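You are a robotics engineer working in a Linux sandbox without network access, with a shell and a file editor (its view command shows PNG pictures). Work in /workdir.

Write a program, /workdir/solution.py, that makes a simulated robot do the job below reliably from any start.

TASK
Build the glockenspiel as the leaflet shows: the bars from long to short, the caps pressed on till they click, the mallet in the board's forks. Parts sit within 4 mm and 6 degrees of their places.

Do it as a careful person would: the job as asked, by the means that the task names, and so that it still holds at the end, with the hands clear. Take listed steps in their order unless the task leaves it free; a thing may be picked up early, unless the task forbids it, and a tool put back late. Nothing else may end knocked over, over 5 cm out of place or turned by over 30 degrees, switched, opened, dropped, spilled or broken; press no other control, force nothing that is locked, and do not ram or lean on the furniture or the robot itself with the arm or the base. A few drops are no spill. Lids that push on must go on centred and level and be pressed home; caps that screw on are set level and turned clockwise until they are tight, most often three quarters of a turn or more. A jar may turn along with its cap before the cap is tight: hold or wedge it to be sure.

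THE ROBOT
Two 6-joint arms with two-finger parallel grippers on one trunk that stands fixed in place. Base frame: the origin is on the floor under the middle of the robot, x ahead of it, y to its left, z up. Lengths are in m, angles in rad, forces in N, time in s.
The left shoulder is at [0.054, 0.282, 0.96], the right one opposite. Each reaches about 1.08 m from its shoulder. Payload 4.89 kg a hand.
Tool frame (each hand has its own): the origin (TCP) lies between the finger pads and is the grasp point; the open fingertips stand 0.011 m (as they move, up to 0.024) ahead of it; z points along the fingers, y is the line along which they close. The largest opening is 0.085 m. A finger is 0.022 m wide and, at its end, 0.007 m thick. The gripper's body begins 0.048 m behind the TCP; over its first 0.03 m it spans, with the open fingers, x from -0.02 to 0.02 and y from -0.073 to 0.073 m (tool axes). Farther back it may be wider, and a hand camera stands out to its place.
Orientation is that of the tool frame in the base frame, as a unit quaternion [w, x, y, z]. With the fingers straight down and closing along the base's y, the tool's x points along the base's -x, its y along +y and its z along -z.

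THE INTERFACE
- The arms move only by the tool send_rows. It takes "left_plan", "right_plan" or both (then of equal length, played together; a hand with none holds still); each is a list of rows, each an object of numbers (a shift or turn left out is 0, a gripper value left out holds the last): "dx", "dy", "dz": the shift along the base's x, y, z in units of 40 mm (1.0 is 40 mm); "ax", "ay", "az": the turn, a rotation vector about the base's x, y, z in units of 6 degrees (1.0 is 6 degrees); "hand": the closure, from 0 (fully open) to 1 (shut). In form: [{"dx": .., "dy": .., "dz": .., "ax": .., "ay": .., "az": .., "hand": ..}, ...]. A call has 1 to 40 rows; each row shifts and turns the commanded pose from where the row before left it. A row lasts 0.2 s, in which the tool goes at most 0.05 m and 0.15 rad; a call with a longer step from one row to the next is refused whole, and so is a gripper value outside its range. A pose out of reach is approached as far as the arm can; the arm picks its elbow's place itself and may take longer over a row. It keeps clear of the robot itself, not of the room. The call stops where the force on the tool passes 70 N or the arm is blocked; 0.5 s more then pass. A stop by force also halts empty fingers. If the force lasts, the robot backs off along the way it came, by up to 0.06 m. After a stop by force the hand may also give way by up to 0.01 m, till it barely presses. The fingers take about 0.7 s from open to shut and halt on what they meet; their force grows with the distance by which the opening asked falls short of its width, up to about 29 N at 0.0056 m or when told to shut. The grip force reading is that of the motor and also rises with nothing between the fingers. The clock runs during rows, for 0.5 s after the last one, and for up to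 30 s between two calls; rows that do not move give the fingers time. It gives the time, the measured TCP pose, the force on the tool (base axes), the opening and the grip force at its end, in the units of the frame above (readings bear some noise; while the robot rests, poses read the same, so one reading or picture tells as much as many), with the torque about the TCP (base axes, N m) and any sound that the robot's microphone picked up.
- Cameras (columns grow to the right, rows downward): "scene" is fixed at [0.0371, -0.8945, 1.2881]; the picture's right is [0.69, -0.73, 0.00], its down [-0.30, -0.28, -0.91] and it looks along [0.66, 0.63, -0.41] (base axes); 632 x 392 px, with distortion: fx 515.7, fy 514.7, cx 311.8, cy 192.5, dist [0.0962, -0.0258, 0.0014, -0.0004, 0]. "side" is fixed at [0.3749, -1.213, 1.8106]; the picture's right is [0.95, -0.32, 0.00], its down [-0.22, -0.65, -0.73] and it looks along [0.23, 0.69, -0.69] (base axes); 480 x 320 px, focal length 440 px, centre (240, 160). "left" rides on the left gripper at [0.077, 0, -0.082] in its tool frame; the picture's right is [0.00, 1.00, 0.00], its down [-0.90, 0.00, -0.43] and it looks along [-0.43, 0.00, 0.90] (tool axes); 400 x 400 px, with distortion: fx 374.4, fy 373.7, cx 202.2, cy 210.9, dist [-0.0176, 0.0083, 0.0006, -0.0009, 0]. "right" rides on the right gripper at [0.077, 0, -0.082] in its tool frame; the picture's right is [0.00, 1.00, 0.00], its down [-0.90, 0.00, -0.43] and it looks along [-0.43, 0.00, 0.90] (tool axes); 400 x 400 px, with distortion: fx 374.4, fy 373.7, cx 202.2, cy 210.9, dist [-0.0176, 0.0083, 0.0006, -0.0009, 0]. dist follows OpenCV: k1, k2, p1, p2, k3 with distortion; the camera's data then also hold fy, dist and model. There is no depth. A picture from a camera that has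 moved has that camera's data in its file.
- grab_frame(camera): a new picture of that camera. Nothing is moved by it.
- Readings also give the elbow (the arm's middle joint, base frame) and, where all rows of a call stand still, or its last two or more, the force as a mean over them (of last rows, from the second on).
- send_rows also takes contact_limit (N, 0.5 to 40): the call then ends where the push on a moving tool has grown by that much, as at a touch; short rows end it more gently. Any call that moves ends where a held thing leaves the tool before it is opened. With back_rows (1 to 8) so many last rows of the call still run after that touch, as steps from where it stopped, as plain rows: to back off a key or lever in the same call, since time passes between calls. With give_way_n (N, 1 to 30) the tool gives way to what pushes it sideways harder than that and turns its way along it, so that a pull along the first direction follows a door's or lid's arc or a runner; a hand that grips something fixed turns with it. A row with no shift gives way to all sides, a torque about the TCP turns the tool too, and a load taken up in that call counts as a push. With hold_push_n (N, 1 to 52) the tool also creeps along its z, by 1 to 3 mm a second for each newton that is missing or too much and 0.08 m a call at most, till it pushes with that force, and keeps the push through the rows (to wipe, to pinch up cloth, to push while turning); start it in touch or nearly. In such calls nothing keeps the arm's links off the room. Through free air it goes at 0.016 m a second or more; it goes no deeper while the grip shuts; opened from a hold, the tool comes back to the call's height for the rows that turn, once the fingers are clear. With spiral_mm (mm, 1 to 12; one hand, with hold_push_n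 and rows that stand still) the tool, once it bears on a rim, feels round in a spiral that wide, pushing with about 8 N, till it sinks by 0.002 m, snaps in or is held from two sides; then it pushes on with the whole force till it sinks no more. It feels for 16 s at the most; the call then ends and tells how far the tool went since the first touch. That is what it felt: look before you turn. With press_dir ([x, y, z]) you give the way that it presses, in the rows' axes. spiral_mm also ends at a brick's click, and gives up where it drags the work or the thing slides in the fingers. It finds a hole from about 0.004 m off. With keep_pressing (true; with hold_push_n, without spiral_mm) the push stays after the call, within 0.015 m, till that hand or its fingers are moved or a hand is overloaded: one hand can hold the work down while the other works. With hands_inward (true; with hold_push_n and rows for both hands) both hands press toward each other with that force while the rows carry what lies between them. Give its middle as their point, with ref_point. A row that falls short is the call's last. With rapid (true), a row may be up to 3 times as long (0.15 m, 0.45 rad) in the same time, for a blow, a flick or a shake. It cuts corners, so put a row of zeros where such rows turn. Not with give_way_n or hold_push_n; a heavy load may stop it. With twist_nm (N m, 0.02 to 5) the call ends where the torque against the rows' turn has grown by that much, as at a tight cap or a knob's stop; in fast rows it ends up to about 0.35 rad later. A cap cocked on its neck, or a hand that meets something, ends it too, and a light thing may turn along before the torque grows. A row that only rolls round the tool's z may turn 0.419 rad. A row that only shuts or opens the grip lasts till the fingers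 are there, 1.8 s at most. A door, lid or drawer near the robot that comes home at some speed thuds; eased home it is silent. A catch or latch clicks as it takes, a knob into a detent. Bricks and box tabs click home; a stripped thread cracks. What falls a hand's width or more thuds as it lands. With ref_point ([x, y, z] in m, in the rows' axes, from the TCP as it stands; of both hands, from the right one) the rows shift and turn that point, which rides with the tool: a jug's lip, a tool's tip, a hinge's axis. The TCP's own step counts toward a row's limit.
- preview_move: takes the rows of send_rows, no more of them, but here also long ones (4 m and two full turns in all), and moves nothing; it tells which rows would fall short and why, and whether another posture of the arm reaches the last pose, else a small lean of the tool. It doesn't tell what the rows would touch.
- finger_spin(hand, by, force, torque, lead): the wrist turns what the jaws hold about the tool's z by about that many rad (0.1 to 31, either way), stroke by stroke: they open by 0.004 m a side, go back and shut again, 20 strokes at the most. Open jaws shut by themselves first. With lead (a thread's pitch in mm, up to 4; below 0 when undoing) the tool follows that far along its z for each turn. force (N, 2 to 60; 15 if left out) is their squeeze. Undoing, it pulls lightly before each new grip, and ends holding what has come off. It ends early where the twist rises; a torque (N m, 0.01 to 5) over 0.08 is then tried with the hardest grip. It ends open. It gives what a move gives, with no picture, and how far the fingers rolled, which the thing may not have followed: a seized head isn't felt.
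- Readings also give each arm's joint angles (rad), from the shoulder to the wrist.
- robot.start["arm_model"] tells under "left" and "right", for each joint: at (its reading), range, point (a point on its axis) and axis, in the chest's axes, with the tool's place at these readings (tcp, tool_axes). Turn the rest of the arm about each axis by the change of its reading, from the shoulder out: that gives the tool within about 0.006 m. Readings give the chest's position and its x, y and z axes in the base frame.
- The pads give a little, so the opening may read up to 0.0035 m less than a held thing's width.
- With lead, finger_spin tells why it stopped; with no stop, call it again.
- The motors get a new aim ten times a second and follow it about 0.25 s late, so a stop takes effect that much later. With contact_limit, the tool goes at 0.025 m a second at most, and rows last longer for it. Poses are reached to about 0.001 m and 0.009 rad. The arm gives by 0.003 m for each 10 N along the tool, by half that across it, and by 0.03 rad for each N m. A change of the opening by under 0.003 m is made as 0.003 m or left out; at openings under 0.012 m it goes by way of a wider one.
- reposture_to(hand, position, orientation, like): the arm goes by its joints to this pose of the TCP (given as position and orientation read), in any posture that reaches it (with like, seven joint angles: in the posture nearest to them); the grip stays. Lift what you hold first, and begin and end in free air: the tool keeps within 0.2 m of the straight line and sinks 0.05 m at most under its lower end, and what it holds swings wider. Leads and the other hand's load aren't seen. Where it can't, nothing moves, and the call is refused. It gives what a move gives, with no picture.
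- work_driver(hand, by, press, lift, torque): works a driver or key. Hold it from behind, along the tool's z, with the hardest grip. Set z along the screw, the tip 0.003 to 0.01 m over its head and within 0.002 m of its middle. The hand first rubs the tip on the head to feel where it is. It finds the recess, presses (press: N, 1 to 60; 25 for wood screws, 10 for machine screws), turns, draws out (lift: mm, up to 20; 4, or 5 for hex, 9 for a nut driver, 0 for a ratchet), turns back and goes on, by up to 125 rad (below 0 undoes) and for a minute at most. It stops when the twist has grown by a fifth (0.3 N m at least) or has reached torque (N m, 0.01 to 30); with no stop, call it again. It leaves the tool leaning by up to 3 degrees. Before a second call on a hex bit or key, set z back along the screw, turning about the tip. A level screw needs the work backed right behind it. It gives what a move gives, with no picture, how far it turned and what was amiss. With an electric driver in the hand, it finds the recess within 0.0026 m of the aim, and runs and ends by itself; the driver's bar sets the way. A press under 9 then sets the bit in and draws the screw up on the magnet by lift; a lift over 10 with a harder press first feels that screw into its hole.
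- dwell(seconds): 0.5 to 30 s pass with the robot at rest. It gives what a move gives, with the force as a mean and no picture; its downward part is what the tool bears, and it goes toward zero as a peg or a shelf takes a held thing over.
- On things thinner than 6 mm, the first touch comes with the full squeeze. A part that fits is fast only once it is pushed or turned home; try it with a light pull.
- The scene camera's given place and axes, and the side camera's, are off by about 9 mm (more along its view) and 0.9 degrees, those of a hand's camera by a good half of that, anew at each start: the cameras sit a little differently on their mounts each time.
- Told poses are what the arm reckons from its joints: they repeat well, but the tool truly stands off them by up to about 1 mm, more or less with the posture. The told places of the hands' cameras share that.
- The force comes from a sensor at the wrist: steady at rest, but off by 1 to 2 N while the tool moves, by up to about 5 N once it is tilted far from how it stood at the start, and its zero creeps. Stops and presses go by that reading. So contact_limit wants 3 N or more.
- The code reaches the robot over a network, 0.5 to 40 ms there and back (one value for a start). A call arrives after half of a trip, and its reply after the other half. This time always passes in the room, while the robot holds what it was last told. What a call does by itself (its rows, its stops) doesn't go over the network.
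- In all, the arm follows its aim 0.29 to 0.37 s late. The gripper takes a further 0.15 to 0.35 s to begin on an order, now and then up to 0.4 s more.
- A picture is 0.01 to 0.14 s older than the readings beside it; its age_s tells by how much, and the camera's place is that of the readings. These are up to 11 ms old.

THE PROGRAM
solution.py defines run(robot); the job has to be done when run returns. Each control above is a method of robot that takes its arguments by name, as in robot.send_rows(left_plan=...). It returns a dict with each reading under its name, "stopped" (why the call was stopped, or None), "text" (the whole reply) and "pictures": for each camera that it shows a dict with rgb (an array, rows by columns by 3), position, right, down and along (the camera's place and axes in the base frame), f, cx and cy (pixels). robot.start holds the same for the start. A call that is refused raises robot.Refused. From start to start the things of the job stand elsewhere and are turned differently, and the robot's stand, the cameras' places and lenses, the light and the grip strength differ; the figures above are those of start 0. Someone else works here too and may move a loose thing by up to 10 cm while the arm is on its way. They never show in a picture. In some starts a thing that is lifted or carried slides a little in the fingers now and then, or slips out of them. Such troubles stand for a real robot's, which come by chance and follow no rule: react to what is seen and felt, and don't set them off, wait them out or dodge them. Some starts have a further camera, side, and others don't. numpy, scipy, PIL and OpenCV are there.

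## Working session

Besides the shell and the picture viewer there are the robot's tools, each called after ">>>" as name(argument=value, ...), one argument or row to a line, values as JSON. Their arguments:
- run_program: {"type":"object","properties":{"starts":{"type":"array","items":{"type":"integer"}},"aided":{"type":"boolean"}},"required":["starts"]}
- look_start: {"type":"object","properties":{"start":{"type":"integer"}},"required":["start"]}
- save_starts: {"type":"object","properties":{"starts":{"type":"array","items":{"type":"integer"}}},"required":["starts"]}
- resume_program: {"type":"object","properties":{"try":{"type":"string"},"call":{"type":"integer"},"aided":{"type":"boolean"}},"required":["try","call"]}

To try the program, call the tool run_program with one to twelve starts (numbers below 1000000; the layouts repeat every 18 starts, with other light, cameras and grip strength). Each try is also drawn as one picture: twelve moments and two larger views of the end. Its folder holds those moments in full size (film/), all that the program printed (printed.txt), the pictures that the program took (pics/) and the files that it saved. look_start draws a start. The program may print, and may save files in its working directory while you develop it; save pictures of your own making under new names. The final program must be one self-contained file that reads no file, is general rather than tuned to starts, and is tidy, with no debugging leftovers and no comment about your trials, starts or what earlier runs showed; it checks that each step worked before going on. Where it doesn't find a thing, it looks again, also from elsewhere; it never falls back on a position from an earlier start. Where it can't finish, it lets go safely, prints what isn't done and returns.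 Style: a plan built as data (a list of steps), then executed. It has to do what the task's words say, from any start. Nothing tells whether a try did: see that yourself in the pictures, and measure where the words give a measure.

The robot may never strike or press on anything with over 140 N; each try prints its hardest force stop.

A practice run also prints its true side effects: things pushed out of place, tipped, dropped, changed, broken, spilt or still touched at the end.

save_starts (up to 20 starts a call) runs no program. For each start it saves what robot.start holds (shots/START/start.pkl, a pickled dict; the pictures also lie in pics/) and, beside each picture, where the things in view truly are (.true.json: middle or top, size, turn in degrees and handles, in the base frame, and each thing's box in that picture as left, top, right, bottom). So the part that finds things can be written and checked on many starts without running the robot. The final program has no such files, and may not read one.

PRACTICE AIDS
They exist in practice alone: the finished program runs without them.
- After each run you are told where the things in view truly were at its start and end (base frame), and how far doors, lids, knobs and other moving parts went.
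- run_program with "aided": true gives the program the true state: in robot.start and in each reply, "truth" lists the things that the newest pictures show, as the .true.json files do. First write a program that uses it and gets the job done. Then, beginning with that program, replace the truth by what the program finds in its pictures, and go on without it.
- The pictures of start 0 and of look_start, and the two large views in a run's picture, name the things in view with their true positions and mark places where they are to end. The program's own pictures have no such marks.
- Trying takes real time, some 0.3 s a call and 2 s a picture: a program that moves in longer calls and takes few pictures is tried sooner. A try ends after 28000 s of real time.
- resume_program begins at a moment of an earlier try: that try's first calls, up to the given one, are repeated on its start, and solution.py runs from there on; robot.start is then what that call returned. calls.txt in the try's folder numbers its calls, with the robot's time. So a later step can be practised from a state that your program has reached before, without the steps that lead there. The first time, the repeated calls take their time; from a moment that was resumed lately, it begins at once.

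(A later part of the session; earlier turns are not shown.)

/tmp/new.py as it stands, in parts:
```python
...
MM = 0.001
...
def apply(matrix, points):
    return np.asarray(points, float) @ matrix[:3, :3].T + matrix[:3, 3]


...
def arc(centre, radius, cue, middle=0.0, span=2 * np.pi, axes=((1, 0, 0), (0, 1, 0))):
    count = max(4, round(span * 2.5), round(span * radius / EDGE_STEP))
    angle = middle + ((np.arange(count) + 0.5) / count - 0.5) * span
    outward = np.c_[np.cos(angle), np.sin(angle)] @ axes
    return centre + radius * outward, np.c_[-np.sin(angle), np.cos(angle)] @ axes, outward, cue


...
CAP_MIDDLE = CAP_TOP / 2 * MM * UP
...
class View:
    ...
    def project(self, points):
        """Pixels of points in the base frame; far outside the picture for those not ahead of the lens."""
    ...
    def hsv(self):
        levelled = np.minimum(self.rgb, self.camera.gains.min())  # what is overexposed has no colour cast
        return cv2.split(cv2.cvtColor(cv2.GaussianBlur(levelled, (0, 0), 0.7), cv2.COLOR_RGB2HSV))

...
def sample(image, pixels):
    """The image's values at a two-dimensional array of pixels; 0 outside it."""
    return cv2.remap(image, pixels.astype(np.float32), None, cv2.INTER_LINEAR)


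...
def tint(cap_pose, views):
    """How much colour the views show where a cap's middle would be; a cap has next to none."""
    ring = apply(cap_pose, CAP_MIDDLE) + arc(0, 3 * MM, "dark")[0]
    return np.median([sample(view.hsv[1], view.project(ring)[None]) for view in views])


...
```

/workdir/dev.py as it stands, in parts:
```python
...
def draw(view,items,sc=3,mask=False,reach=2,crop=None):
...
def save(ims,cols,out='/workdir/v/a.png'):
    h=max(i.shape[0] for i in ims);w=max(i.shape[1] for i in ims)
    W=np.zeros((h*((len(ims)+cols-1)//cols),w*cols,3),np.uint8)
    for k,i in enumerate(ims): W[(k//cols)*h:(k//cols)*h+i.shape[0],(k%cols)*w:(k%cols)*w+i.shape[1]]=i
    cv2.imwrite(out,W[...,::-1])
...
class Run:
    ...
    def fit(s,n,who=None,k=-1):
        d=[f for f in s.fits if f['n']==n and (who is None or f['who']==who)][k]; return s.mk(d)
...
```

View /workdir/runs/058_start228/film.png

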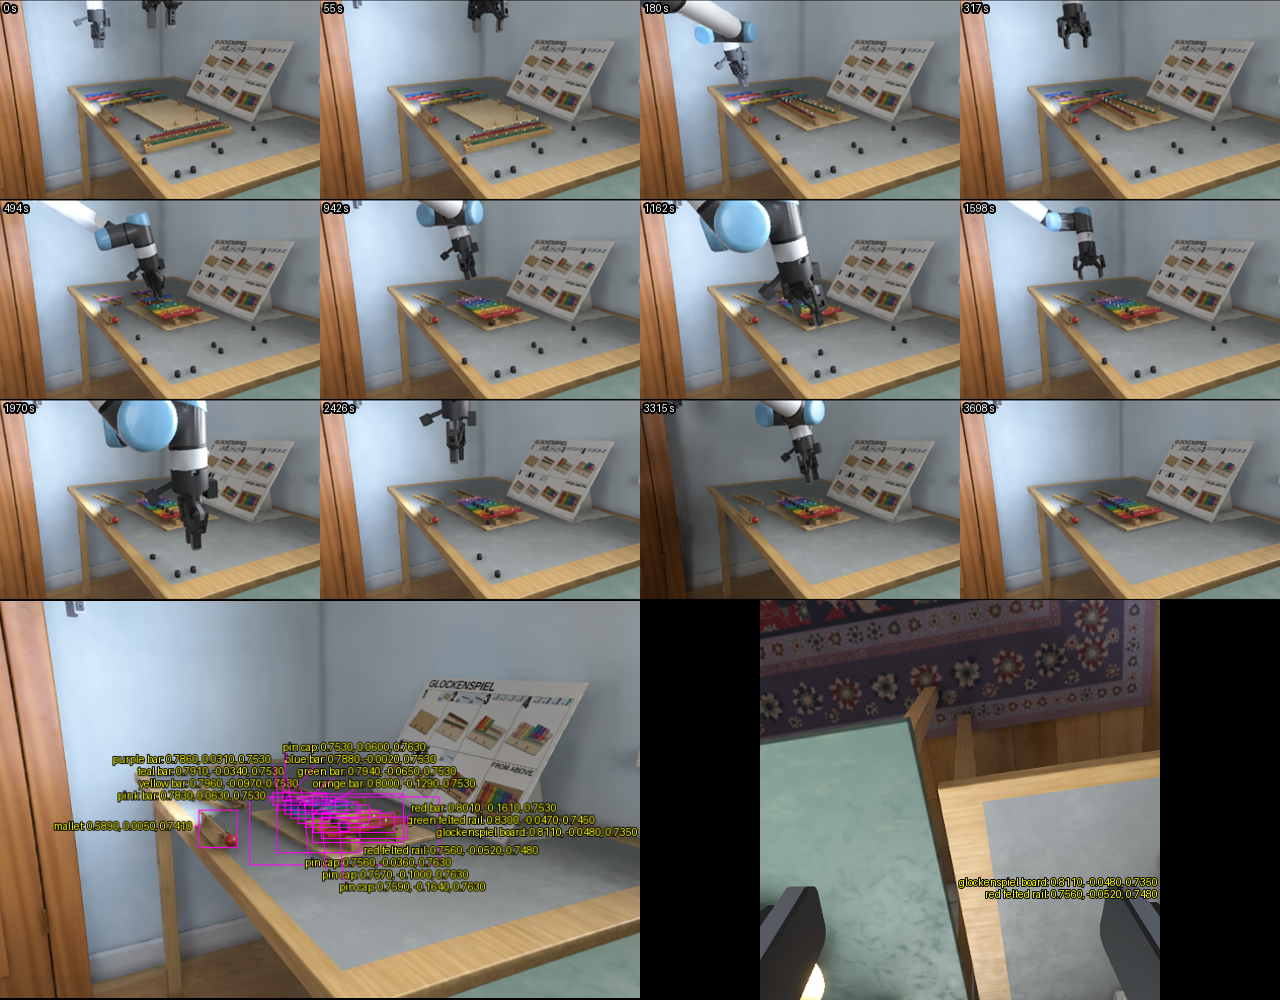

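```bash
cd /workdir; cat src/g_bench.py
```

```text
# ---------------------------------------------------------------- the bench: what lies where

CRUISE = 62 * MM
CARRYING_PACE = 0.3  # so that what may fall doesn't roll or tumble far
ELBOW_ROOM = 0.65  # how far to either side of the board the room is taken to be free
# A look: its aim (ahead of a place, and toward the arm's side), the camera's distance, its yaw and lean in degrees.
BOARD_LOOKS = [(0, 0, 0.45, 0, 0), (0, 0.03, 0.33, -50, 10), (-0.05, 0, 0.3, 0, 30), (0, 0, 0.33, 70, 10),
               (-0.14, 0, 0.33, 25, -15)]
STOCK_LOOKS = [(-0.14, 0.03, 0.38, 25, -15), (0.03, 0.03, 0.42, 0, 0), (0.1, 0.22, 0.42, 0, 0),
               (0.12, 0.42, 0.42, 10, 0), (-0.08, 0.42, 0.42, 10, -5), (-0.08, 0.22, 0.42, 30, -5)]
CAP_LOOKS = [(0, 0, 0.19, yaw, 15) for yaw in (-70, 0, 70)]
SEAT_LOOKS = [(0, 0, 0.28, -40, 10), (0, 0, 0.28, 0, 30), (0, 0, 0.28, 50, 10)]
ROUND_LOOKS = [(0, 0, 0.34, -40, 5), (0, 0, 0.34, 0, 28), (0, 0, 0.34, 50, 5)]
LEAFLET_LOOKS = [(0.27, 0, 0.6, 5, 30), (0.27, 0, 0.6, 22, 30)]
SEARCH_SLANTS = [(0, -10), (50, 0)]  # yaw and lean

LEVEL_SLACK = slack((4, 4, 4), (0.1, 0.1, 0.1))
RESTING_SLACK = slack((4, 4, 0.3), (0.1, 0.1, 3))
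FALLEN_SLACK = slack((4, 0.3, 4), (0.1, 3, 0.1))
BOARD_SLACK = slack((3, 3, 0.4), (0.1, 0.1, 1))
PLAY_SLACKS = {"rail": slack((0.4, 0.4, 0.05), (0.02, 0.02, 0.15)), "bar": slack((0.8, 0.8, 0.1), (0.1, 0.1, 0.8)),
               "cap": slack((0.6, 0.6, 0.3), (0.1, 0.1, 0.1)), "mallet": slack((2, 0.7, 0.7), (0.1, 0.3, 0.5))}
DOUBT_SLACK = slack((2, 2, 2), (2, 2, 2))
# The support and the number of edge points with which a loose part counts as found.
EVIDENCE = {"rail": (0.72, 40), "bar": (0.76, 40), "cap": (0.8, 15), "mallet": (0.6, 15)}
HINT = (0.5, 10)
# How a cap may lie: how far it is tipped, and toward where (degrees).
CAP_LIES = [(0, 0), *product([90], range(0, 180, 15)), *product([45], range(0, 360, 30))]


def merit(fit):
    """Ranks the fits of a loose part, with a bonus for resting on something known and for showing much of it."""
    return fit.support * min(1, fit.count / 25) + 0.1 * (fit.slack[:3].min() < MM) + fit.found / 3000


class Bench:
    """The arms, and what is known of the things on the table."""

    def __init__(self, robot):
        self.robot = robot
        self.arms = [Arm(robot, side) for side in ("left", "right")]
        self.board, self.mallet = make_board(), make_mallet()
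        self.rails = [make_rail("red", 1), make_rail("green", -1)]
        self.bars = [make_bar(index) for index in range(8)]
        self.caps = [make_cap(index) for index in range(8)]
        self.parts = [*self.rails, *self.bars, *self.caps, self.mallet]
        self.leaflet = []
        self.ground = None  # the lines round all that lay on the table at first: beyond them, it may end
        self.stands = []  # places where a cap is known to stand on its hole
        self.mirages = []  # places where something only looked like a cap
        self.busy = None  # the arm that is out over the table

    @property
    def table(self):
        return (self.busy or self.arms[0]).table

    @property
    def built(self):
        return [self.board] + [part for part in self.parts if part.fitted]

    @property
    def loose_caps(self):
        return [cap for cap in self.caps if not cap.fitted]

    def facing(self, place):
        """The frame on the table under this place whose x points away from the robot."""
        return level((*place[:2], self.table), np.arctan2(place[1], place[0]))

    def room(self, without=None):
        """The room that everything known takes, but for one part."""
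        room = [(raised(np.eye(4), self.table), np.array([(-2, 2), (-2, 2), (-0.1, 0)]))] + self.leaflet
        if self.board.pose is not None:
            frame = self.facing(self.board.pose[:3, 3])
            room += [(frame, np.array([(-2, 2), (side * ELBOW_ROOM, side * 2), (0, 2)])) for side in (-1, 1)]
        for part in [self.board] + self.parts:
            if part.pose is not None and part is not without:
                room += part.room()
            if part.rack_pose is not None:
                room += [(part.rack_pose, box) for box in part.rack]
        return room

    def clearings(self, part):
        """Frames on the table with room to turn the part, each after a cost for how tight it is; the best first."""
        frame, others, box = self.facing(self.board.pose[:3, 3]), self.room(without=part)[1:], CLEARINGS[part.kind]
        step, yaws = (0.02, 24) if part.kind == "rail" else (0.04, 12)
        places = list(product(np.arange(-0.18, 0.15, 0.04), np.arange(-0.4, 0.41, step), [0]))
        found = []
        for yaw in np.arange(yaws) * 2 * np.pi / yaws:
            frames = [frame @ level(place, yaw) for place in places]
            for gap, free in zip(gaps([(free, box) for free in frames], others).min(1), frames):
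                beyond = np.max(apply(free, corners(box))[:, :2] @ self.ground[:, :2].T + self.ground[:, 2])
                if gap > 0 and beyond < 60 * MM:
                    found.append((40 * ramp(-gap, -25 * MM, 0) + 60 * ramp(beyond, 0, 60 * MM), free))
        return sorted(found, key=lambda clearing: clearing[0])

    # ------------------------------------------------------------ getting about

    def park(self, arm):
        known = self.board.pose is not None
        swing = arm.bearing(self.board.pose[:3, 3]) + arm.sign * 35 * DEG if known else arm.bearing(arm.tool[:3, 3])
        self.travel(arm, arm.parking(swing), opening=FULL_OPENING)
        self.busy = None

    def park_all(self):
        for arm in self.ready_arms():
            self.park(arm)

    def aloft(self, tool, load=()):
        return over(tool, self.table + CRUISE, load)

    def travel(self, arm, target, load=(), opening=None, within=10 * MM):
        """Go up, across and down to the target, by a way that is in reach and clear of the leaflet."""
        if self.busy not in (None, arm):
            self.park(self.busy)
        self.busy = arm
        start, end = self.aloft(arm.tool, load), self.aloft(target, load)
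        shape = hand_room(arm.opening) + list(load)

        def fault(middle):
            way = [between(*leg, share) for leg in ((start, middle), (middle, end)) for share in np.arange(1, 6) / 6]
            near = [gaps(carried(tool, shape), self.leaflet).min() < 10 * MM for tool in way if self.leaflet]
            return sum(not arm.reaches(tool) for tool in way) + 10 * sum(near)

        half = between(start, end, 0.5)
        inward = -heading(arm.bearing(half[:3, 3]))
        middles = [pose(half[:3, 3] + pull * inward, turn_of(level((0, 0, 0), turn) @ half))
                   for turn in HALF_TURNS for pull in (0, 0.05, 0.1, 0.15, 0.2)]
        middle = self.aloft(middles[0] if fault(middles[0]) == 0 else min(middles, key=fault), load)
        stopped = start[2, 3] > arm.tool[2, 3] + 3 * MM and arm.move(start, pace=0.5)
        stopped = stopped or arm.move(middle, end, target, pace=CARRYING_PACE if load else 1.0, opening=opening)
        if stopped and "left the tool" in stopped:
            raise Trouble("it slipped out of the fingers")
        if stopped or np.linalg.norm((arm.tool - target)[:3, 3]) > within:
            raise Trouble(f"the {arm.side} arm didn't get through ({stopped or 'it fell short'})")

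    def look_at(self, arm, target, distance, yaw=0.0, lean=0.0):
        """A view of the target, as near to the wished direction as the arm gets; None if it can't be had."""
        for more in np.arange(0, 46 * DEG - lean, 5 * DEG):
            tool = arm.viewpoint(target, distance, arm.bearing(target) + yaw * (1 - more / (70 * DEG)), lean + more)
            if arm.reaches(tool) and crowding(tool, FULL_OPENING, self.room()) == 0:
                self.travel(arm, tool, opening=FULL_OPENING, within=distance / 2)
                return arm.look()
        return None

    def tour(self, arm, looks, centre):
        """Views for a list of looks round `centre`."""
        frame = raised(self.facing(centre), centre[2] - self.table)
        views = []
        for ahead, aside, distance, yaw, lean in looks:
            target = apply(frame, (ahead, arm.sign * aside, 0))
            views.append(self.look_at(arm, target, distance, arm.sign * yaw * DEG, lean * DEG))
        return [view for view in views if view]

    def nearer_arm(self, place):
        return min(self.arms, key=lambda arm: apart(arm.base, place) - 0.1 * (arm is self.busy))

    def ready_arms(self):
        """The arms, the one that is out over the table first."""
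        return sorted(self.arms, key=lambda arm: arm is not self.busy)

    def arms_by_nearness(self):
        return sorted(self.arms, key=lambda arm: apart(arm.base, self.board.pose[:3, 3]))

    # ------------------------------------------------------------ surveys

    def board_guesses(self):
        """Places where the board may be, the likeliest first: from the scene camera, then between the hands."""
        picture = self.robot.grab_frame(camera="scene")["pictures"]["scene"]
        view = View(picture, Camera(gains=grey_balance([picture])))
        middle = np.mean([self.robot.start[f"{arm.side}_position"] for arm in self.arms], axis=0)
        fits = [measure(self.board.outline, guess, slack((20, 20, 5), (1, 1, 5)), [view], (6, 4, 3, 2))
                for guess in spot(self.board.patches[0], [view], np.r_[middle[:2], self.table], 0.7, most=5, least=0.1)]
        seen = [fit.pose[:3, 3] for fit in sorted(fits, key=lambda fit: -fit.support) if fit.good(0.5, 50)]
        ahead = np.arctan2(middle[1], middle[0])
        return seen + [0.8 * heading(ahead + turn * DEG) + self.table * UP for turn in (0, -10, 10, -20, 20)]

    def find_board(self):
        self.park_all()
        for place in self.board_guesses():
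            for view in self.tour(self.nearer_arm(place), BOARD_LOOKS[:1], place):
                view.camera.gains = grey_balance([view.picture])
                for guess in spot(self.board.patches[0], [view], np.r_[place[:2], self.table], 0.4):
                    fit = measure(self.board.outline, guess, slack((10, 10, 20), (1, 1, 3)), [view], WIDE)
                    if fit.good(0.72, 280):
                        self.board.pose = level(fit.pose[:3, 3], yaw_of(fit.pose))
                        self.park_all()
                        return
        raise Trouble("the board is nowhere to be seen")

    def calibrate(self, arm):
        """Learn the camera's mounting and the table's height from views of the bare board and of the fingers."""
        views = self.tour(arm, BOARD_LOOKS, self.board.pose[:3, 3])
        if len(views) < 3:
            return
        arm.camera.gains = grey_balance([view.picture for view in views])
        guess = (spot(self.board.patches[0], views, self.board.pose[:3, 3], 0.35, most=1) or [self.board.pose])[0]
        fit = Fit(self.board.outline, guess, slack((10, 10, 20), (0.05, 0.05, 3)), views)
        solve([fit], (20, 14, 10, 6, 4), arm.camera)
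        pads = [Fit([Pads(arm.opening)], view.told @ inverse(arm.mount), FIXED_SLACK, [View(view.picture, arm.camera)])
                for view in views]
        solve([fit, *pads], (12, 8, 5, 3, 2, 2), arm.camera)
        if not fit.good(0.8, 600):
            arm.camera.offset = np.eye(4)
            raise Trouble(f"the {arm.side} camera's views of the board don't agree")
        self.board.pose, arm.table = forks_ahead(fit.pose, views), fit.pose[2, 3]

    def find_leaflet(self):
        for arm in self.arms_by_nearness():
            pair = self.tour(arm, LEAFLET_LOOKS, self.board.pose[:3, 3] + 0.1 * UP)
            self.leaflet = leaflet_room(standing_points(*pair), arm.table) if len(pair) == 2 else []
            if self.leaflet:
                return

    def take_stock(self):
        """Look over the whole table, and find the instrument and all loose parts anew."""
        loose, centre = [part for part in self.parts if not part.fitted], self.board.pose[:3, 3]
        views = [view for arm in self.arms_by_nearness() for view in self.tour(arm, STOCK_LOOKS, centre)]
        self.follow_board(views)
        centre, self.mirages = self.board.pose[:3, 3], []
        for part in loose:
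            part.pose = None
        for part in loose:
            if part.kind != "cap":
                self.find(part, views, centre, 0.72)
        for cap, fit in zip(self.loose_caps, self.candidates(make_cap(0), views, centre, 0.72, most=40)):
            cap.pose = fit.pose

    def find_parts(self):
        self.take_stock()
        self.stands = [cap.pose[:3, 3] for cap in self.caps if cap.pose is not None]
        found = [part for part in [self.board] + self.parts if part.pose is not None]
        outmost = np.vstack([apply(part.pose, corners(part.boxes[0])) for part in found])
        self.ground = ConvexHull(outmost[:, :2]).equations
        for part in self.parts:
            if part.pose is None:
                try:
                    self.search(part)
                except Trouble as trouble:
                    print(f"To be looked for again at its turn: {trouble}.")

    # ------------------------------------------------------------ loose parts

    def among_others(self, part, frame):
        """The part's outline at this pose, less what other parts hide."""
        outline = part.side_outline if part.fallen(frame) else part.outline
        return [Piece(outline, carried(inverse(frame), self.room(without=part)[1:]))]

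    def over_board(self, place):
        return np.all(np.abs(apply(inverse(self.board.pose), place)[:2]) < self.board.boxes[0][:2, 1])

    def measure_loose(self, part, guess, views, reaches=WIDE):
        """Fit a loose part as lying the way it is guessed to, or higher or tilted if that fits much better."""
        rest = min(self.table + np.array(part.rests), key=lambda height: abs(height - guess[2, 3]))
        if abs(rest - guess[2, 3]) < 3.5 * MM and tilt_of(guess) < 2 * DEG:
            if part.kind == "bar" and rest < self.table + 15 * MM and self.over_board(guess[:3, 3]):
                rest = self.table + BOARD_TOP * MM
            guess = level((*guess[:2, 3], rest), yaw_of(guess))
        spread = FALLEN_SLACK if part.fallen(guess) else RESTING_SLACK
        fit = measure(self.among_others(part, guess), guess, spread, views, reaches)
        if part.kind != "cap" and not fit.good(0.9):
            guesses = [aslant(part, guess, views) if part.kind == "bar" and part.handled else fit.pose]
            if part.kind == "rail" and part.handled and part.fallen(guess):
                guesses.append(fit.pose @ PROPPED)
            spread = LEVEL_SLACK if part.kind == "mallet" else FOUND_SLACK
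            free = max((measure(self.among_others(part, guess), guess, spread, views, reaches) for guess in guesses),
                       key=lambda fit: fit.support)
            over_table, *from_others = gaps(part.room(free.pose), self.room(without=part)).min(0)
            borne = over_table > -4 * MM and min(over_table, *from_others) < 14 * MM
            fit = free if borne and free.support > fit.support + 0.1 else fit
        return fit

    def other_caps(self, cap):
        """The middles of the other caps that are known."""
        return [other.middle for other in self.caps if other is not cap and other.pose is not None]

    def may_lie(self, part, guess):
        """Whether something may bear the part at this pose, and a cap's place isn't another's or a mirage's."""
        bearers = [self.room()[0]] + [box for other in self.built if other.kind != "cap" for box in other.room()]
        known = self.other_caps(part) + self.mirages if part.kind == "cap" else []
        borne = part.rack or gaps(part.room(raised(guess, -3 * MM)), bearers).min() < 0
        return borne and all(apart(guess[:3, 3], place) > CAPS_APART for place in known)

    def candidates(self, part, views, centre, reach, most=20, evidence=None):
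        """Good fits of the part round `centre` where no other part is known to be, the best first."""
        fits = []
        for patch, rest in product(part.patches, part.rests):
            guesses = spot(patch, views, np.r_[centre[:2], self.table + rest], reach, most)
            for guess, lie in product(guesses, patch.lies):
                near = showing(views, guess[:3, 3])
                if near and self.may_lie(part, guess @ lie):
                    fits.append(self.measure_loose(part, guess @ lie, near, NARROW if part.kind == "cap" else WIDE))
                    if part.kind == "mallet" and fits[-1].good(0.6):
                        aim_stick(fits[-1], np.pi, 24 * DEG * part.handled)
                    elif part.kind == "bar":
                        seek_holes(fits[-1], part)
            if part.kind != "cap" and any(fit.good(0.9, 60) for fit in fits):
                break
        others = [other for other in [self.board] + self.parts if other is not part and other.pose is not None]
        if part.kind == "cap":
            taken = [box for other in others for box in other.room()]
        else:
            taken = [other.room()[0] for other in others if other.kind != "cap"]
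        for fit in sorted(fits, key=merit, reverse=True):
            overlap = 6 * MM if tilt_of(fit.pose) > 25 * DEG else 3 * MM  # an edge may be down between two bars
            if fit.good(*evidence or EVIDENCE[part.kind]) and gaps(part.room(fit.pose), taken).min() > -overlap:
                taken += part.room(fit.pose)
                yield fit

    def find(self, part, views, centre, reach, evidence=None):
        fit = next(self.candidates(part, views, centre, reach, evidence=evidence), None)
        part.pose = fit.pose if fit else None
        if fit and not part.handled and abs(fit.pose[2, 3] - self.table - part.rests[0]) < 3 * MM:
            part.rack_pose = fit.pose
        return fit is not None

    def confirm(self, part, view):
        """Measure a loose part in a close view; tells whether it lies where it was thought to, for all that shows."""
        was = part.pose
        fit = self.measure_loose(part, was, [view])
        if part.handled and fit.visible < 4:
            return True
        if fit.good(0.55 if part.kind == "cap" else 0.65):
            part.pose = fit.pose
            return np.linalg.norm((part.pose - was)[:3, 3]) < 7 * MM and tilt_of(inverse(was) @ part.pose) < 8 * DEG
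        if not self.find(part, [view], was[:3, 3], 0.2):
            self.search(part, was[:3, 3])
        return False

    def look_round(self, part):
        """Find a long part anew in views from several sides of where it seems to be; tells whether it is there."""
        place = part.pose[:3, 3]
        views = self.tour(self.nearer_arm(place), ROUND_LOOKS, place)
        if apart(place, self.board.pose[:3, 3]) < 0.2:
            self.track(views)
        return self.find(part, views, place, 0.25)

    def stands_upright(self, cap):
        return cap.pose is not None and any(apart(cap.pose[:3, 3], place) < 6 * MM for place in self.stands)

    def forget_stand(self, part):
        self.stands = [place for place in self.stands if apart(part.pose[:3, 3], place) > 6 * MM]

    def lie_of(self, cap, middle, views):
        """The pose of a cap that these close views show near this place; None if they show none."""
        lies = [tipped(level((*middle[:2], rest), yaw * DEG), tip * DEG) for rest in self.table + np.array(cap.rests)
                if abs(rest - middle[2]) < 20 * MM for tip, yaw in CAP_LIES]
        barred = [place - middle for place in self.other_caps(cap)]
        score, found = max((match(self.among_others(cap, lie), lie, views, barred) for lie in lies),
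                           key=lambda tried: tried[0])
        support = np.mean([self.measure_loose(cap, found, [view], NARROW).support for view in views])
        return hole_end(found, views) if score + support > 1.15 and tint(found, views) < 0.27 else None

    def examine(self, cap):
        """See from close by how a cap lies; tells whether it is there at all."""
        middle = cap.middle
        views = self.tour(self.nearer_arm(middle), CAP_LOOKS, middle)
        self.forget_stand(cap)
        cap.pose = self.lie_of(cap, middle, views) if views else None
        if cap.pose is None:
            self.mirages.append(middle)
        elif tilt_of(cap.pose) < 10 * DEG:
            self.stands.append(cap.pose[:3, 3])
        return cap.pose is not None

    def follow_up(self, part, view, place, evidence):
        """Take a closer look at what may be the part in this view; tells whether it is found."""
        if part.kind != "cap":
            return self.find(part, [view], place, 0.25, evidence) and self.look_round(part)
        while self.find(part, [view], place, 0.25, evidence):
            if self.examine(part):
                return True
        return False

    def search(self, part, near=None):
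        """Look for a part round `near`, then all over the table: for a plain sight of it, then for any hint."""
        frame = self.facing(self.board.pose[:3, 3])
        places = [apply(frame, (ahead, aside, 0)) for ahead in (-0.14, 0.1) for aside in (-0.4, -0.2, 0, 0.2, 0.4)]
        looks = []
        if near is not None:
            places.sort(key=lambda place: apart(place, near))
            looks += product(SEARCH_SLANTS, [np.r_[near[:2], self.table]], [HINT])
        looks += [*product(SEARCH_SLANTS[:1], places, [EVIDENCE[part.kind]]), *product(SEARCH_SLANTS, places, [HINT])]
        for (yaw, lean), place, evidence in looks:
            arm = self.nearer_arm(place)
            view = self.look_at(arm, place, 0.34, arm.sign * yaw * DEG, lean * DEG)
            if view and self.follow_up(part, view, place, evidence):
                return
        raise Trouble(f"the {part.name} is nowhere to be seen")

    # ------------------------------------------------------------ the instrument

    def measure_built(self, views, guess, doubted):
        """Fits for the board and all that is on it: first as one rigid thing, then each part within its play."""
        def outline(part):
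            others = [box for other in self.built if other is not part for box in other.room()]
            return [Piece(part.outline, carried(inverse(part.pose), others))]

        board = Fit(outline(self.board), level((*guess[:2, 3], self.table), yaw_of(guess)), BOARD_SLACK, views)
        fits = {part: Fit(outline(part), part.seat, FIXED_SLACK, views, board) for part in self.built[1:]}
        solve([board, *fits.values()], WIDE[:3])
        for part, fit in fits.items():
            fit.slack = DOUBT_SLACK if part in doubted else PLAY_SLACKS[part.kind]
        solve([board, *fits.values()], NARROW)
        if self.mallet in doubted:
            aim_stick(fits[self.mallet], 8 * DEG, 6 * DEG, bias=0.3)
        return {self.board: board, **fits}

    def track(self, views, doubted=(), elsewhere=()):
        """Measure the instrument where it was, or at the one of some other poses that the views bear out best.

        Gives each part's fit, or None if the views don't show it there.
        """
        def support(fits):
            sure = [fit for part, fit in fits.items() if part not in doubted]
            return sum(fit.found for fit in sure) / max(33, sum(fit.visible for fit in sure))

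        fits = max((self.measure_built(views, guess, doubted) for guess in (self.board.pose, *elsewhere)), key=support)
        if support(fits) < 0.6:
            return None
        for part, fit in fits.items():
            part.pose = fit.pose
        return fits

    def follow_board(self, views):
        """Measure the instrument, also where it has been moved since it was last seen."""
        was = self.board.pose
        views = showing(views, was[:3, 3], most=4)
        spotted = [guess if guess[:2, 0] @ was[:2, 0] > 0 else turned(guess, np.pi)
                   for guess in spot(self.board.patches[0], views, was[:3, 3], 0.4, most=2, least=0.1)]
        if not self.track(views, elsewhere=spotted):
            raise Trouble("the board isn't to be seen")

    def goal(self, part):
        """Where the part belongs now: bars and caps go by the pins, the rest by the board."""
        seat = self.board.pose @ part.seat
        if part.kind in ("bar", "cap") and all(rail.fitted for rail in self.rails):
            index = (self.bars if part.kind == "bar" else self.caps).index(part)
            back, front = (apply(rail.pose, mm(PIN_XS[index], 0, FELT_TOP)) for rail in self.rails)
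            if part.kind == "cap":
                return level(back + BAR_TOP * MM * UP, yaw_of(seat))
            return level((back + front) / 2, np.arctan2(*(back - front)[1::-1]))
        return seat
```

```bash
cd /workdir && sed -n '376,392p;1165,1196p' runs/058_start228/log.txt | cut -c1-190
```

```text
  fit candidates pink bar's cap [158] (734.9 -179.1 719.7|y0.0 t0.0) d (-0.38 0.11 -0.00|0.00 -0.00 0.00) sup 0.67 n4
  fit candidates pink bar's cap [158] (789.7 -108.7 719.7|y-0.0 t0.0) d (0.44 0.08 0.00|-0.00 0.00 -0.00) sup 1.00 n2
  fit candidates pink bar's cap [158] (468.9 -289.4 719.7|y0.0 t0.0) d (-2.36 -2.16 0.01|0.00 -0.00 0.00) sup 0.56 n7
  fit candidates pink bar's cap [158] (749.5 -189.9 719.7|y-0.0 t0.0) d (0.77 -3.12 0.00|0.00 0.00 -0.00) sup 1.00 n4
  fit candidates pink bar's cap [158] (545.6 -370.5 719.7|y-0.0 t0.0) d (-3.65 -0.73 0.00|0.00 -0.00 -0.00) sup 0.70 n10
  fit candidates pink bar's cap [158] (735.1 -179.2 729.2|y0.0 t0.0) d (5.87 0.08 0.02|0.00 0.00 0.00) sup 0.78 n15
  fit candidates pink bar's cap [158] (782.2 -110.4 729.2|y0.0 t0.0) d (0.49 -0.13 0.00|0.00 0.00 0.00) sup 0.61 n2
  fit candidates pink bar's cap [158] (763.3 -114.7 755.7|y-0.0 t0.0) d (1.09 1.57 0.01|0.00 0.00 -0.00) sup 0.65 n8
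  fit candidates pink bar's cap [158] (833.7 -141.9 755.7|y-0.0 t0.0) d (5.43 1.35 0.03|-0.00 0.00 -0.00) sup 1.00 n4
   #165 travel r n21  t2803 [ 734.6 -195.3  831.3] F [-0.7, -0.4, -0.7] w85.2   
   #167 travel r n11  t2806 [ 719.9 -184.5  831.2] F [-0.3, -1.0, -1.0] w85.2   
   #169 travel r n11  t2809 [ 724.4 -166.2  831.2] F [-0.7, -0.2, -1.6] w85.2   
  fit lie_of pink bar's cap [166] (735.4 -179.6 729.2|y-0.0 t0.0) d (-0.24 -0.28 -0.00|-0.00 0.00 -0.02) sup 0.76 n19
  fit lie_of pink bar's cap [168] (735.7 -179.3 729.2|y0.0 t0.0) d (0.12 -0.01 -0.00|0.00 -0.00 0.02) sup 0.91 n17
  fit lie_of pink bar's cap [170] (735.6 -179.4 729.2|y-0.0 t0.0) d (-0.04 -0.11 0.00|0.00 -0.00 -0.00) sup 1.00 n4
examined #170 (735.1 -179.2 729.2|y0.0 t0.0) 0.77 False
  fit candidates pink bar's cap [158] (789.7 -108.7 719.7|y-0.0 t0.0) d (0.44 0.08 0.00|-0.00 0.00 -0.00) sup 1.00 n2
   #483 travel l n11  t3390 [835.5 -12.9 944.3] F [0.8, 0.1, 1.6] w85.2   
  fit candidates pink bar's cap [484] (828.6 15.2 719.1|y0.0 t0.0) d (-2.47 -1.37 -0.00|0.00 -0.00 0.00) sup 1.00 n3
  fit candidates pink bar's cap [484] (823.5 49.9 719.1|y0.0 t0.0) d (-0.03 -1.18 -0.00|0.00 0.00 0.00) sup 1.00 n3
  fit candidates pink bar's cap [484] (769.3 -26.4 719.1|y0.0 t0.0) d (-0.24 -0.97 0.00|0.00 -0.00 0.00) sup 0.70 n2
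  fit candidates pink bar's cap [484] (833.2 -20.1 719.1|y0.0 t0.0) d (-3.82 -0.71 -0.01|0.00 -0.00 0.00) sup 1.00 n2
  fit candidates pink bar's cap [484] (841.6 -54.5 719.1|y0.0 t0.0) d (0.02 0.91 -0.00|-0.00 0.00 0.00) sup 0.59 n2
  fit candidates pink bar's cap [484] (825.6 16.6 728.6|y0.0 t0.0) d (-2.47 0.07 -0.00|-0.00 -0.00 0.00) sup 1.00 n4
  fit candidates pink bar's cap [484] (770.6 -23.7 728.6|y-0.0 t0.0) d (1.11 0.23 0.00|-0.00 -0.00 -0.00) sup 0.56 n6
  fit candidates pink bar's cap [484] (830.6 -17.5 728.6|y-0.0 t0.0) d (-3.45 0.41 -0.01|-0.00 -0.00 -0.00) sup 1.00 n3
  fit candidates pink bar's cap [484] (838.6 -51.5 728.6|y0.0 t0.0) d (0.05 0.95 -0.00|-0.00 0.00 0.00) sup 1.00 n3
  fit candidates pink bar's cap [484] (840.1 -84.9 728.6|y0.0 t0.0) d (-1.47 0.55 -0.00|-0.00 -0.00 0.00) sup 1.00 n3
   #485 travel l n7  t3393 [880.5 159.9 956.9] F [-0.1, 0.1, 1.1] w85.2   
  fit candidates pink bar's cap [486] (777.6 33.7 719.1|y-0.0 t0.0) d (-2.40 0.53 0.00|-0.00 -0.00 -0.01) sup 0.68 n2
  fit candidates pink bar's cap [486] (767.3 68.6 719.1|y0.0 t0.0) d (2.33 -0.61 0.00|0.00 0.00 0.01) sup 1.00 n2
  fit candidates pink bar's cap [486] (845.6 2.0 719.1|y0.0 t0.0) d (1.09 0.29 -0.00|-0.00 0.00 0.00) sup 1.00 n1
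  fit candidates pink bar's cap [486] (816.6 72.4 719.1|y0.0 t0.0) d (-2.38 0.21 -0.00|-0.00 -0.00 0.00) sup 0.59 n1
   #487 travel l n15  t3397 [ 437.1  452.  1130.2] F [0.2, 0.2, 0.8] w85.2   
   #488 travel r n11  t3400 [ 656.5 -240.4  961.7] F [-0.9, 0.0, 0.0] w85.2   
  fit candidates pink bar's cap [489] (743.9 -180.2 719.7|y-0.0 t0.0) d (0.89 -1.00 0.00|0.00 0.00 -0.00) sup 0.61 n3
  fit candidates pink bar's cap [489] (783.1 -69.9 719.7|y-0.0 t0.0) d (1.10 -0.16 0.00|0.00 0.00 -0.00) sup 1.00 n2
  fit candidates pink bar's cap [489] (545.9 -382.9 719.7|y-0.0 t0.0) d (-5.08 -2.63 0.01|0.00 -0.00 -0.00) sup 1.00 n9
  fit candidates pink bar's cap [489] (735.5 -179.1 729.2|y0.0 t0.0) d (-3.00 3.17 -0.00|-0.00 -0.00 0.00) sup 0.78 n15
   #490 travel r n13  t3404 [ 734.1 -195.4  830.6] F [-0.5, -0.2, -0.4] w85.2   
   #492 travel r n11  t3407 [ 720.1 -184.4  830.9] F [-0.6, -0.8, -0.9] w85.2   
   #494 travel r n11  t3410 [ 725.2 -166.3  830.9] F [-1.3, -0.7, -0.8] w85.2   
  fit lie_of pink bar's cap [491] (735.5 -179.1 729.1|y-0.0 t0.0) d (-0.29 -0.64 -0.01|0.00 0.00 -0.01) sup 0.76 n17
  fit lie_of pink bar's cap [493] (735.7 -179.0 729.2|y0.0 t0.0) d (-0.09 -0.59 -0.00|0.00 0.00 0.02) sup 0.80 n14
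  fit lie_of pink bar's cap [495] (734.7 -177.2 729.2|y0.0 t0.0) d (-1.05 1.22 -0.01|-0.00 -0.00 0.00) sup 0.67 n2
hole_end (735.8 -178.4 742.2|y180.0 t180.0) [ 0.  0. -1.]
examined #495 (735.5 -179.1 729.2|y0.0 t0.0) 0.79 True
turning NONE pink bar's cap (735.8 -178.4 742.2|y180.0 t180.0) 1088 0.5s
way_out pink bar's cap [ 736. -178.  736.] [ 736. -178.  742.] [ -8. -31.   0.]
```

```bash
cd /workdir && grep -n "def tint" -A16 src/*.py; grep -n "def hole_end" -A22 src/*.py; cat dev.py; cat texam.py; ls runs/058_start228 runs/058_start228/pics | head -20
```

```text
src/d_finding.py:150:def tint(cap_pose, views):
src/d_finding.py-151-    """How much colour the views show where a cap's middle would be; a cap has next to none."""
src/d_finding.py-152-    ring = apply(cap_pose, CAP_MIDDLE) + arc(0, 3 * MM, "dark")[0]
src/d_finding.py-153-    return np.median([sample(view.hsv[1], view.project(ring)[None]) for view in views])
src/d_finding.py-154-
src/d_finding.py-155-
src/d_finding.py-156-def hole_end(cap_pose, views):
src/d_finding.py-157-    """A cap's pose with its hole at the right end, going by the end that the views show better."""
src/d_finding.py-158-    def facings(frame):
src/d_finding.py-159-        return [max(1e-9, -unit(apply(inverse(frame), view.eye))[2] - 0.25) for view in views]
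src/d_finding.py-160-
src/d_finding.py-161-    def darkness(radius):
src/d_finding.py-162-        ring = apply(shown, arc(0, radius, "dark")[0])
src/d_finding.py-163-        shades = [sample(view.cue("dark"), view.project(ring)[None]).mean() for view in views]
src/d_finding.py-164-        return np.average(shades, weights=facings(shown))
src/d_finding.py-165-
src/d_finding.py-166-    other, shown = sorted((cap_pose, tipped(cap_pose, np.pi)), key=lambda frame: sum(facings(frame)))
src/d_finding.py:156:def hole_end(cap_pose, views):
src/d_finding.py-157-    """A cap's pose with its hole at the right end, going by the end that the views show better."""
src/d_finding.py-158-    def facings(frame):
src/d_finding.py-159-        return [max(1e-9, -unit(apply(inverse(frame), view.eye))[2] - 0.25) for view in views]
src/d_finding.py-160-
src/d_finding.py-161-    def darkness(radius):
src/d_finding.py-162-        ring = apply(shown, arc(0, radius, "dark")[0])
src/d_finding.py-163-        shades = [sample(view.cue("dark"), view.project(ring)[None]).mean() for view in views]
src/d_finding.py-164-        return np.average(shades, weights=facings(shown))
src/d_finding.py-165-
src/d_finding.py-166-    other, shown = sorted((cap_pose, tipped(cap_pose, np.pi)), key=lambda frame: sum(facings(frame)))
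src/d_finding.py-167-    return shown if darkness(MM) - darkness(3.8 * MM) > 0.3 else other
src/d_finding.py-168-
src/d_finding.py-169-
src/d_finding.py-170-def forks_ahead(board, views):
src/d_finding.py-171-    """The board's pose, turned half round if its forks are on the other side."""
src/d_finding.py-172-    def roughness(frame):
src/d_finding.py-173-        places = apply(frame, mm(*[[(x + dx, FORK_Y + dy, BOARD_TOP) for dx, dy in product(range(-11, 12), repeat=2)]
src/d_finding.py-174-                                   for x in (-FORK_X, FORK_X)]))
src/d_finding.py-175-        values = []
src/d_finding.py-176-        for view in views:
src/d_finding.py-177-            pixels = view.project(places)
src/d_finding.py-178-            clear = sample(view.free, pixels).min(1) > 0.5
import zlib,glob,pickle,json,os,sys
import numpy as np,cv2
exec(compile(''.join(open(f).read() for f in sorted(glob.glob('/workdir/src/*.py'))),'joined','exec'))
MOUNT=np.eye(4); MOUNT[:3,:3]=Rotation.from_matrix(np.array([[0,1,0],[-0.903,0,-0.43],[-0.43,0,0.903]]).T).as_matrix(); MOUNT[:3,3]=[0.077,0,-0.082]
def mkview(d,cam,w=0.085): return View(d,cam).behind([(told_pose(d)@inverse(MOUNT),b) for b in finger_boxes(w)])
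def draw(view,items,sc=3,mask=False,reach=2,crop=None):
    im=cv2.resize(np.ascontiguousarray(view.picture['rgb']),None,fx=sc,fy=sc,interpolation=cv2.INTER_CUBIC)
    f=lambda p:tuple(int(round(x)) for x in np.clip((p+0.5)*sc-0.5,-5000,5000))
    fr=view.free
    if mask:
        cs,_=cv2.findContours(cv2.resize((fr<0.5).astype(np.uint8),None,fx=sc,fy=sc,interpolation=cv2.INTER_NEAREST),cv2.RETR_LIST,cv2.CHAIN_APPROX_SIMPLE); cv2.drawContours(im,cs,-1,(0,255,255),1)
    for ol,fp in items:
        eye=apply(inverse(fp),view.eye)
        for s in ol:
            for P,T,N,c in s.edges(eye):
                for a,b in zip(view.project(apply(fp,P-T*0.0005)),view.project(apply(fp,P+T*0.0005))): cv2.line(im,f(a),f(b),(0,255,0),1)
        if reach:
            for p in sight(view,ol,fp,reach).pixels: cv2.circle(im,f(p),1,(255,0,255),-1)
    if crop is not None:
        x0,y0,x1,y1=[int(c*sc) for c in crop]; im=im[y0:y1,x0:x1]
    return im
def save(ims,cols,out='/workdir/v/a.png'):
    h=max(i.shape[0] for i in ims);w=max(i.shape[1] for i in ims)
    W=np.zeros((h*((len(ims)+cols-1)//cols),w*cols,3),np.uint8)
    for k,i in enumerate(ims): W[(k//cols)*h:(k//cols)*h+i.shape[0],(k%cols)*w:(k%cols)*w+i.shape[1]]=i
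    cv2.imwrite(out,W[...,::-1])
def fmt(T): return '(%.1f %.1f %.1f | yaw %.2f tilt %.2f)'%(*(T[:3,3]*1000),np.degrees(yaw_of(T)),np.degrees(tilt_of(T)))
def fd(d): return '(%.2f %.2f %.2f | %.2f %.2f %.2f)'%(*(d[:3]*1000),*np.degrees(d[3:]))

def deser(o): return [globals()[n](**{k:(deser(v) if k=='outline' else list(zip(*v)) if k=='hiders' else v) for k,v in d.items()}) for n,d in o]
class Run:
    def __init__(s,name):
        s.dir=sorted(glob.glob('/workdir/runs/%s*'%name))[0]; s.start,s.rec=pickle.load(open(s.dir+'/rec.pkl','rb'))
        s.fits=pickle.load(open(s.dir+'/fits.pkl','rb')) if os.path.exists(s.dir+'/fits.pkl') else []
        ps=sorted([f for f in glob.glob(s.dir+'/pics/*.png') if not os.path.basename(f).startswith('000_')],key=lambda f:int(os.path.basename(f).split('_')[0]))
        gs=[i+1 for i,c in enumerate(s.rec) if c[2]['pictures']]; s.png=dict(zip(gs,ps[-len(gs):]))
    def reply(s,n):
        r=dict(s.rec[n-1][2]); r['pictures']={c:dict(p,rgb=cv2.imread(s.png[n])[...,::-1].copy()) for c,p in r['pictures'].items()}; return r
    def pic(s,n): return list(s.reply(n)['pictures'].values())[0]
    def fit(s,n,who=None,k=-1):
        d=[f for f in s.fits if f['n']==n and (who is None or f['who']==who)][k]; return s.mk(d)
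    def mk(s,d,ol=True):
        vs=[]
        for c,off,g,fr in d['views']:
            v=View(s.pic(c),Camera(off,g)); v.free=np.unpackbits(np.frombuffer(zlib.decompress(fr),np.uint8))[:v.free.size].reshape(v.free.shape).astype(np.float32); vs.append(v)
        f=Fit(deser(d['outline']) if ol else None,d['guess'],d['slack'],vs,None,d['pose'],d['count'],d['count'],d['count']/max(d['sup'],1e-3))
        f.kids=[(deser(o),p) for o,p in d.get('kids',[])]; return f
class Fake:
    Refused=KeyError
    def __init__(s,run): s.run=run; s.n=0; s.start=run.start
    def __getattr__(s,name):
        def call(**k):
            s.n+=1
            if s.n>len(s.run.rec) or s.run.rec[s.n-1][0]!=name: raise StopIteration('replay diverged at %d'%s.n)
            return s.run.reply(s.n)
        return call
@dataclass
class Disc:
    centre: tuple
    radius: float
    cue: str = "dark"
    def edges(self, eye): yield arc(np.array(self.centre), self.radius, self.cue)
# replay examine on recorded close views: python3 texam.py RUN
from retrack import *
import re,time
R=Run(sys.argv[1]); L=open(R.dir+'/log.txt').read().split('\n')
# triples of pictures taken at ~0.19 m: found by the camera's height
trip=[]; gs=sorted(R.png)
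def aim(n):
    p=R.rec[n-1][2]['pictures']; p=list(p.values())[0]; T=told_pose(p); return apply(T,(0,-0.08*.19,.19))
i=0
while i<len(gs)-2:
    a=[aim(n) for n in gs[i:i+3]]
    if max(np.linalg.norm(x-a[0]) for x in a)<0.004 and a[0][2]<0.78: trip.append((gs[i:i+3],a[0])); i+=3
    else: i+=1
seen=[]
for calls,m in trip:
    if sum(apart(m,s)<0.006 for s in seen)>=1: continue
    seen.append(m); b=bench_at(R,calls[0]); side=list(R.rec[calls[0]-1][2]['pictures'])[0]; b.busy=b.arms[side=='right']
    vs=[mkview(R.pic(c),b.busy.camera) for c in calls]; b.tour=lambda *a:vs
    for c in b.loose_caps: c.pose=None
    cap=b.loose_caps[-1]; cap.pose=level(m-CAP_MIDDLE)
    t=time.process_time(); ok=b.examine(cap); t=time.process_time()-t
    print(calls[0],np.round(m*1000),'%.1fs'%t,np.round(b.dbg[0],2),ok,np.round(apply(b.dbg[1],CAP_MIDDLE)*1000,1),np.round((cap.pose if ok else b.dbg[1])[:3,2],2))
runs/058_start228:
calls.txt
film
film.png
fits.pkl
log.txt
pics
printed.txt
rec.pkl
solution.py
states.pkl

runs/058_start228/pics:
1496_right.json
1496_right.png
1498_right.json
1498_right.png
1500_right.json
1500_right.png
1502_right.json
```

```bash
cd /workdir && cat > t117.py <<'E'
from dev import *
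R=Run('058')
ims=[]
for ns in ([166,168,170],[491,493,495]):
    for n in ns:
        f=R.fit(n if False else ns[-1],'lie_of',ns.index(n)); v=f.views[0]
        p=v.project(apply(f.pose,CAP_MIDDLE)[None])[0]
        print(n,np.round(tint(f.pose,[v]),2), np.round(np.median(sample(v.hsv[2],v.project(apply(f.pose,CAP_MIDDLE)+arc(0,3*MM,'dark')[0])[None])),2))
        ims.append(draw(v,[(f.outline,f.pose)],sc=4,reach=0,crop=(p[0]-45,p[1]-45,p[0]+45,p[1]+45)))
save(ims,3)
E
python3 t117.py; grep -n "hsv" src/*.py
```

```text
166 0.09 0.11
168 0.12 0.19
170 0.47 0.7
491 0.1 0.13
493 0.1 0.22
495 0.49 0.62
src/c_vision.py:96:    def hsv(self):
src/c_vision.py:109:            hue, saturation, value = self.hsv
src/d_finding.py:153:    return np.median([sample(view.hsv[1], view.project(ring)[None]) for view in views])
```

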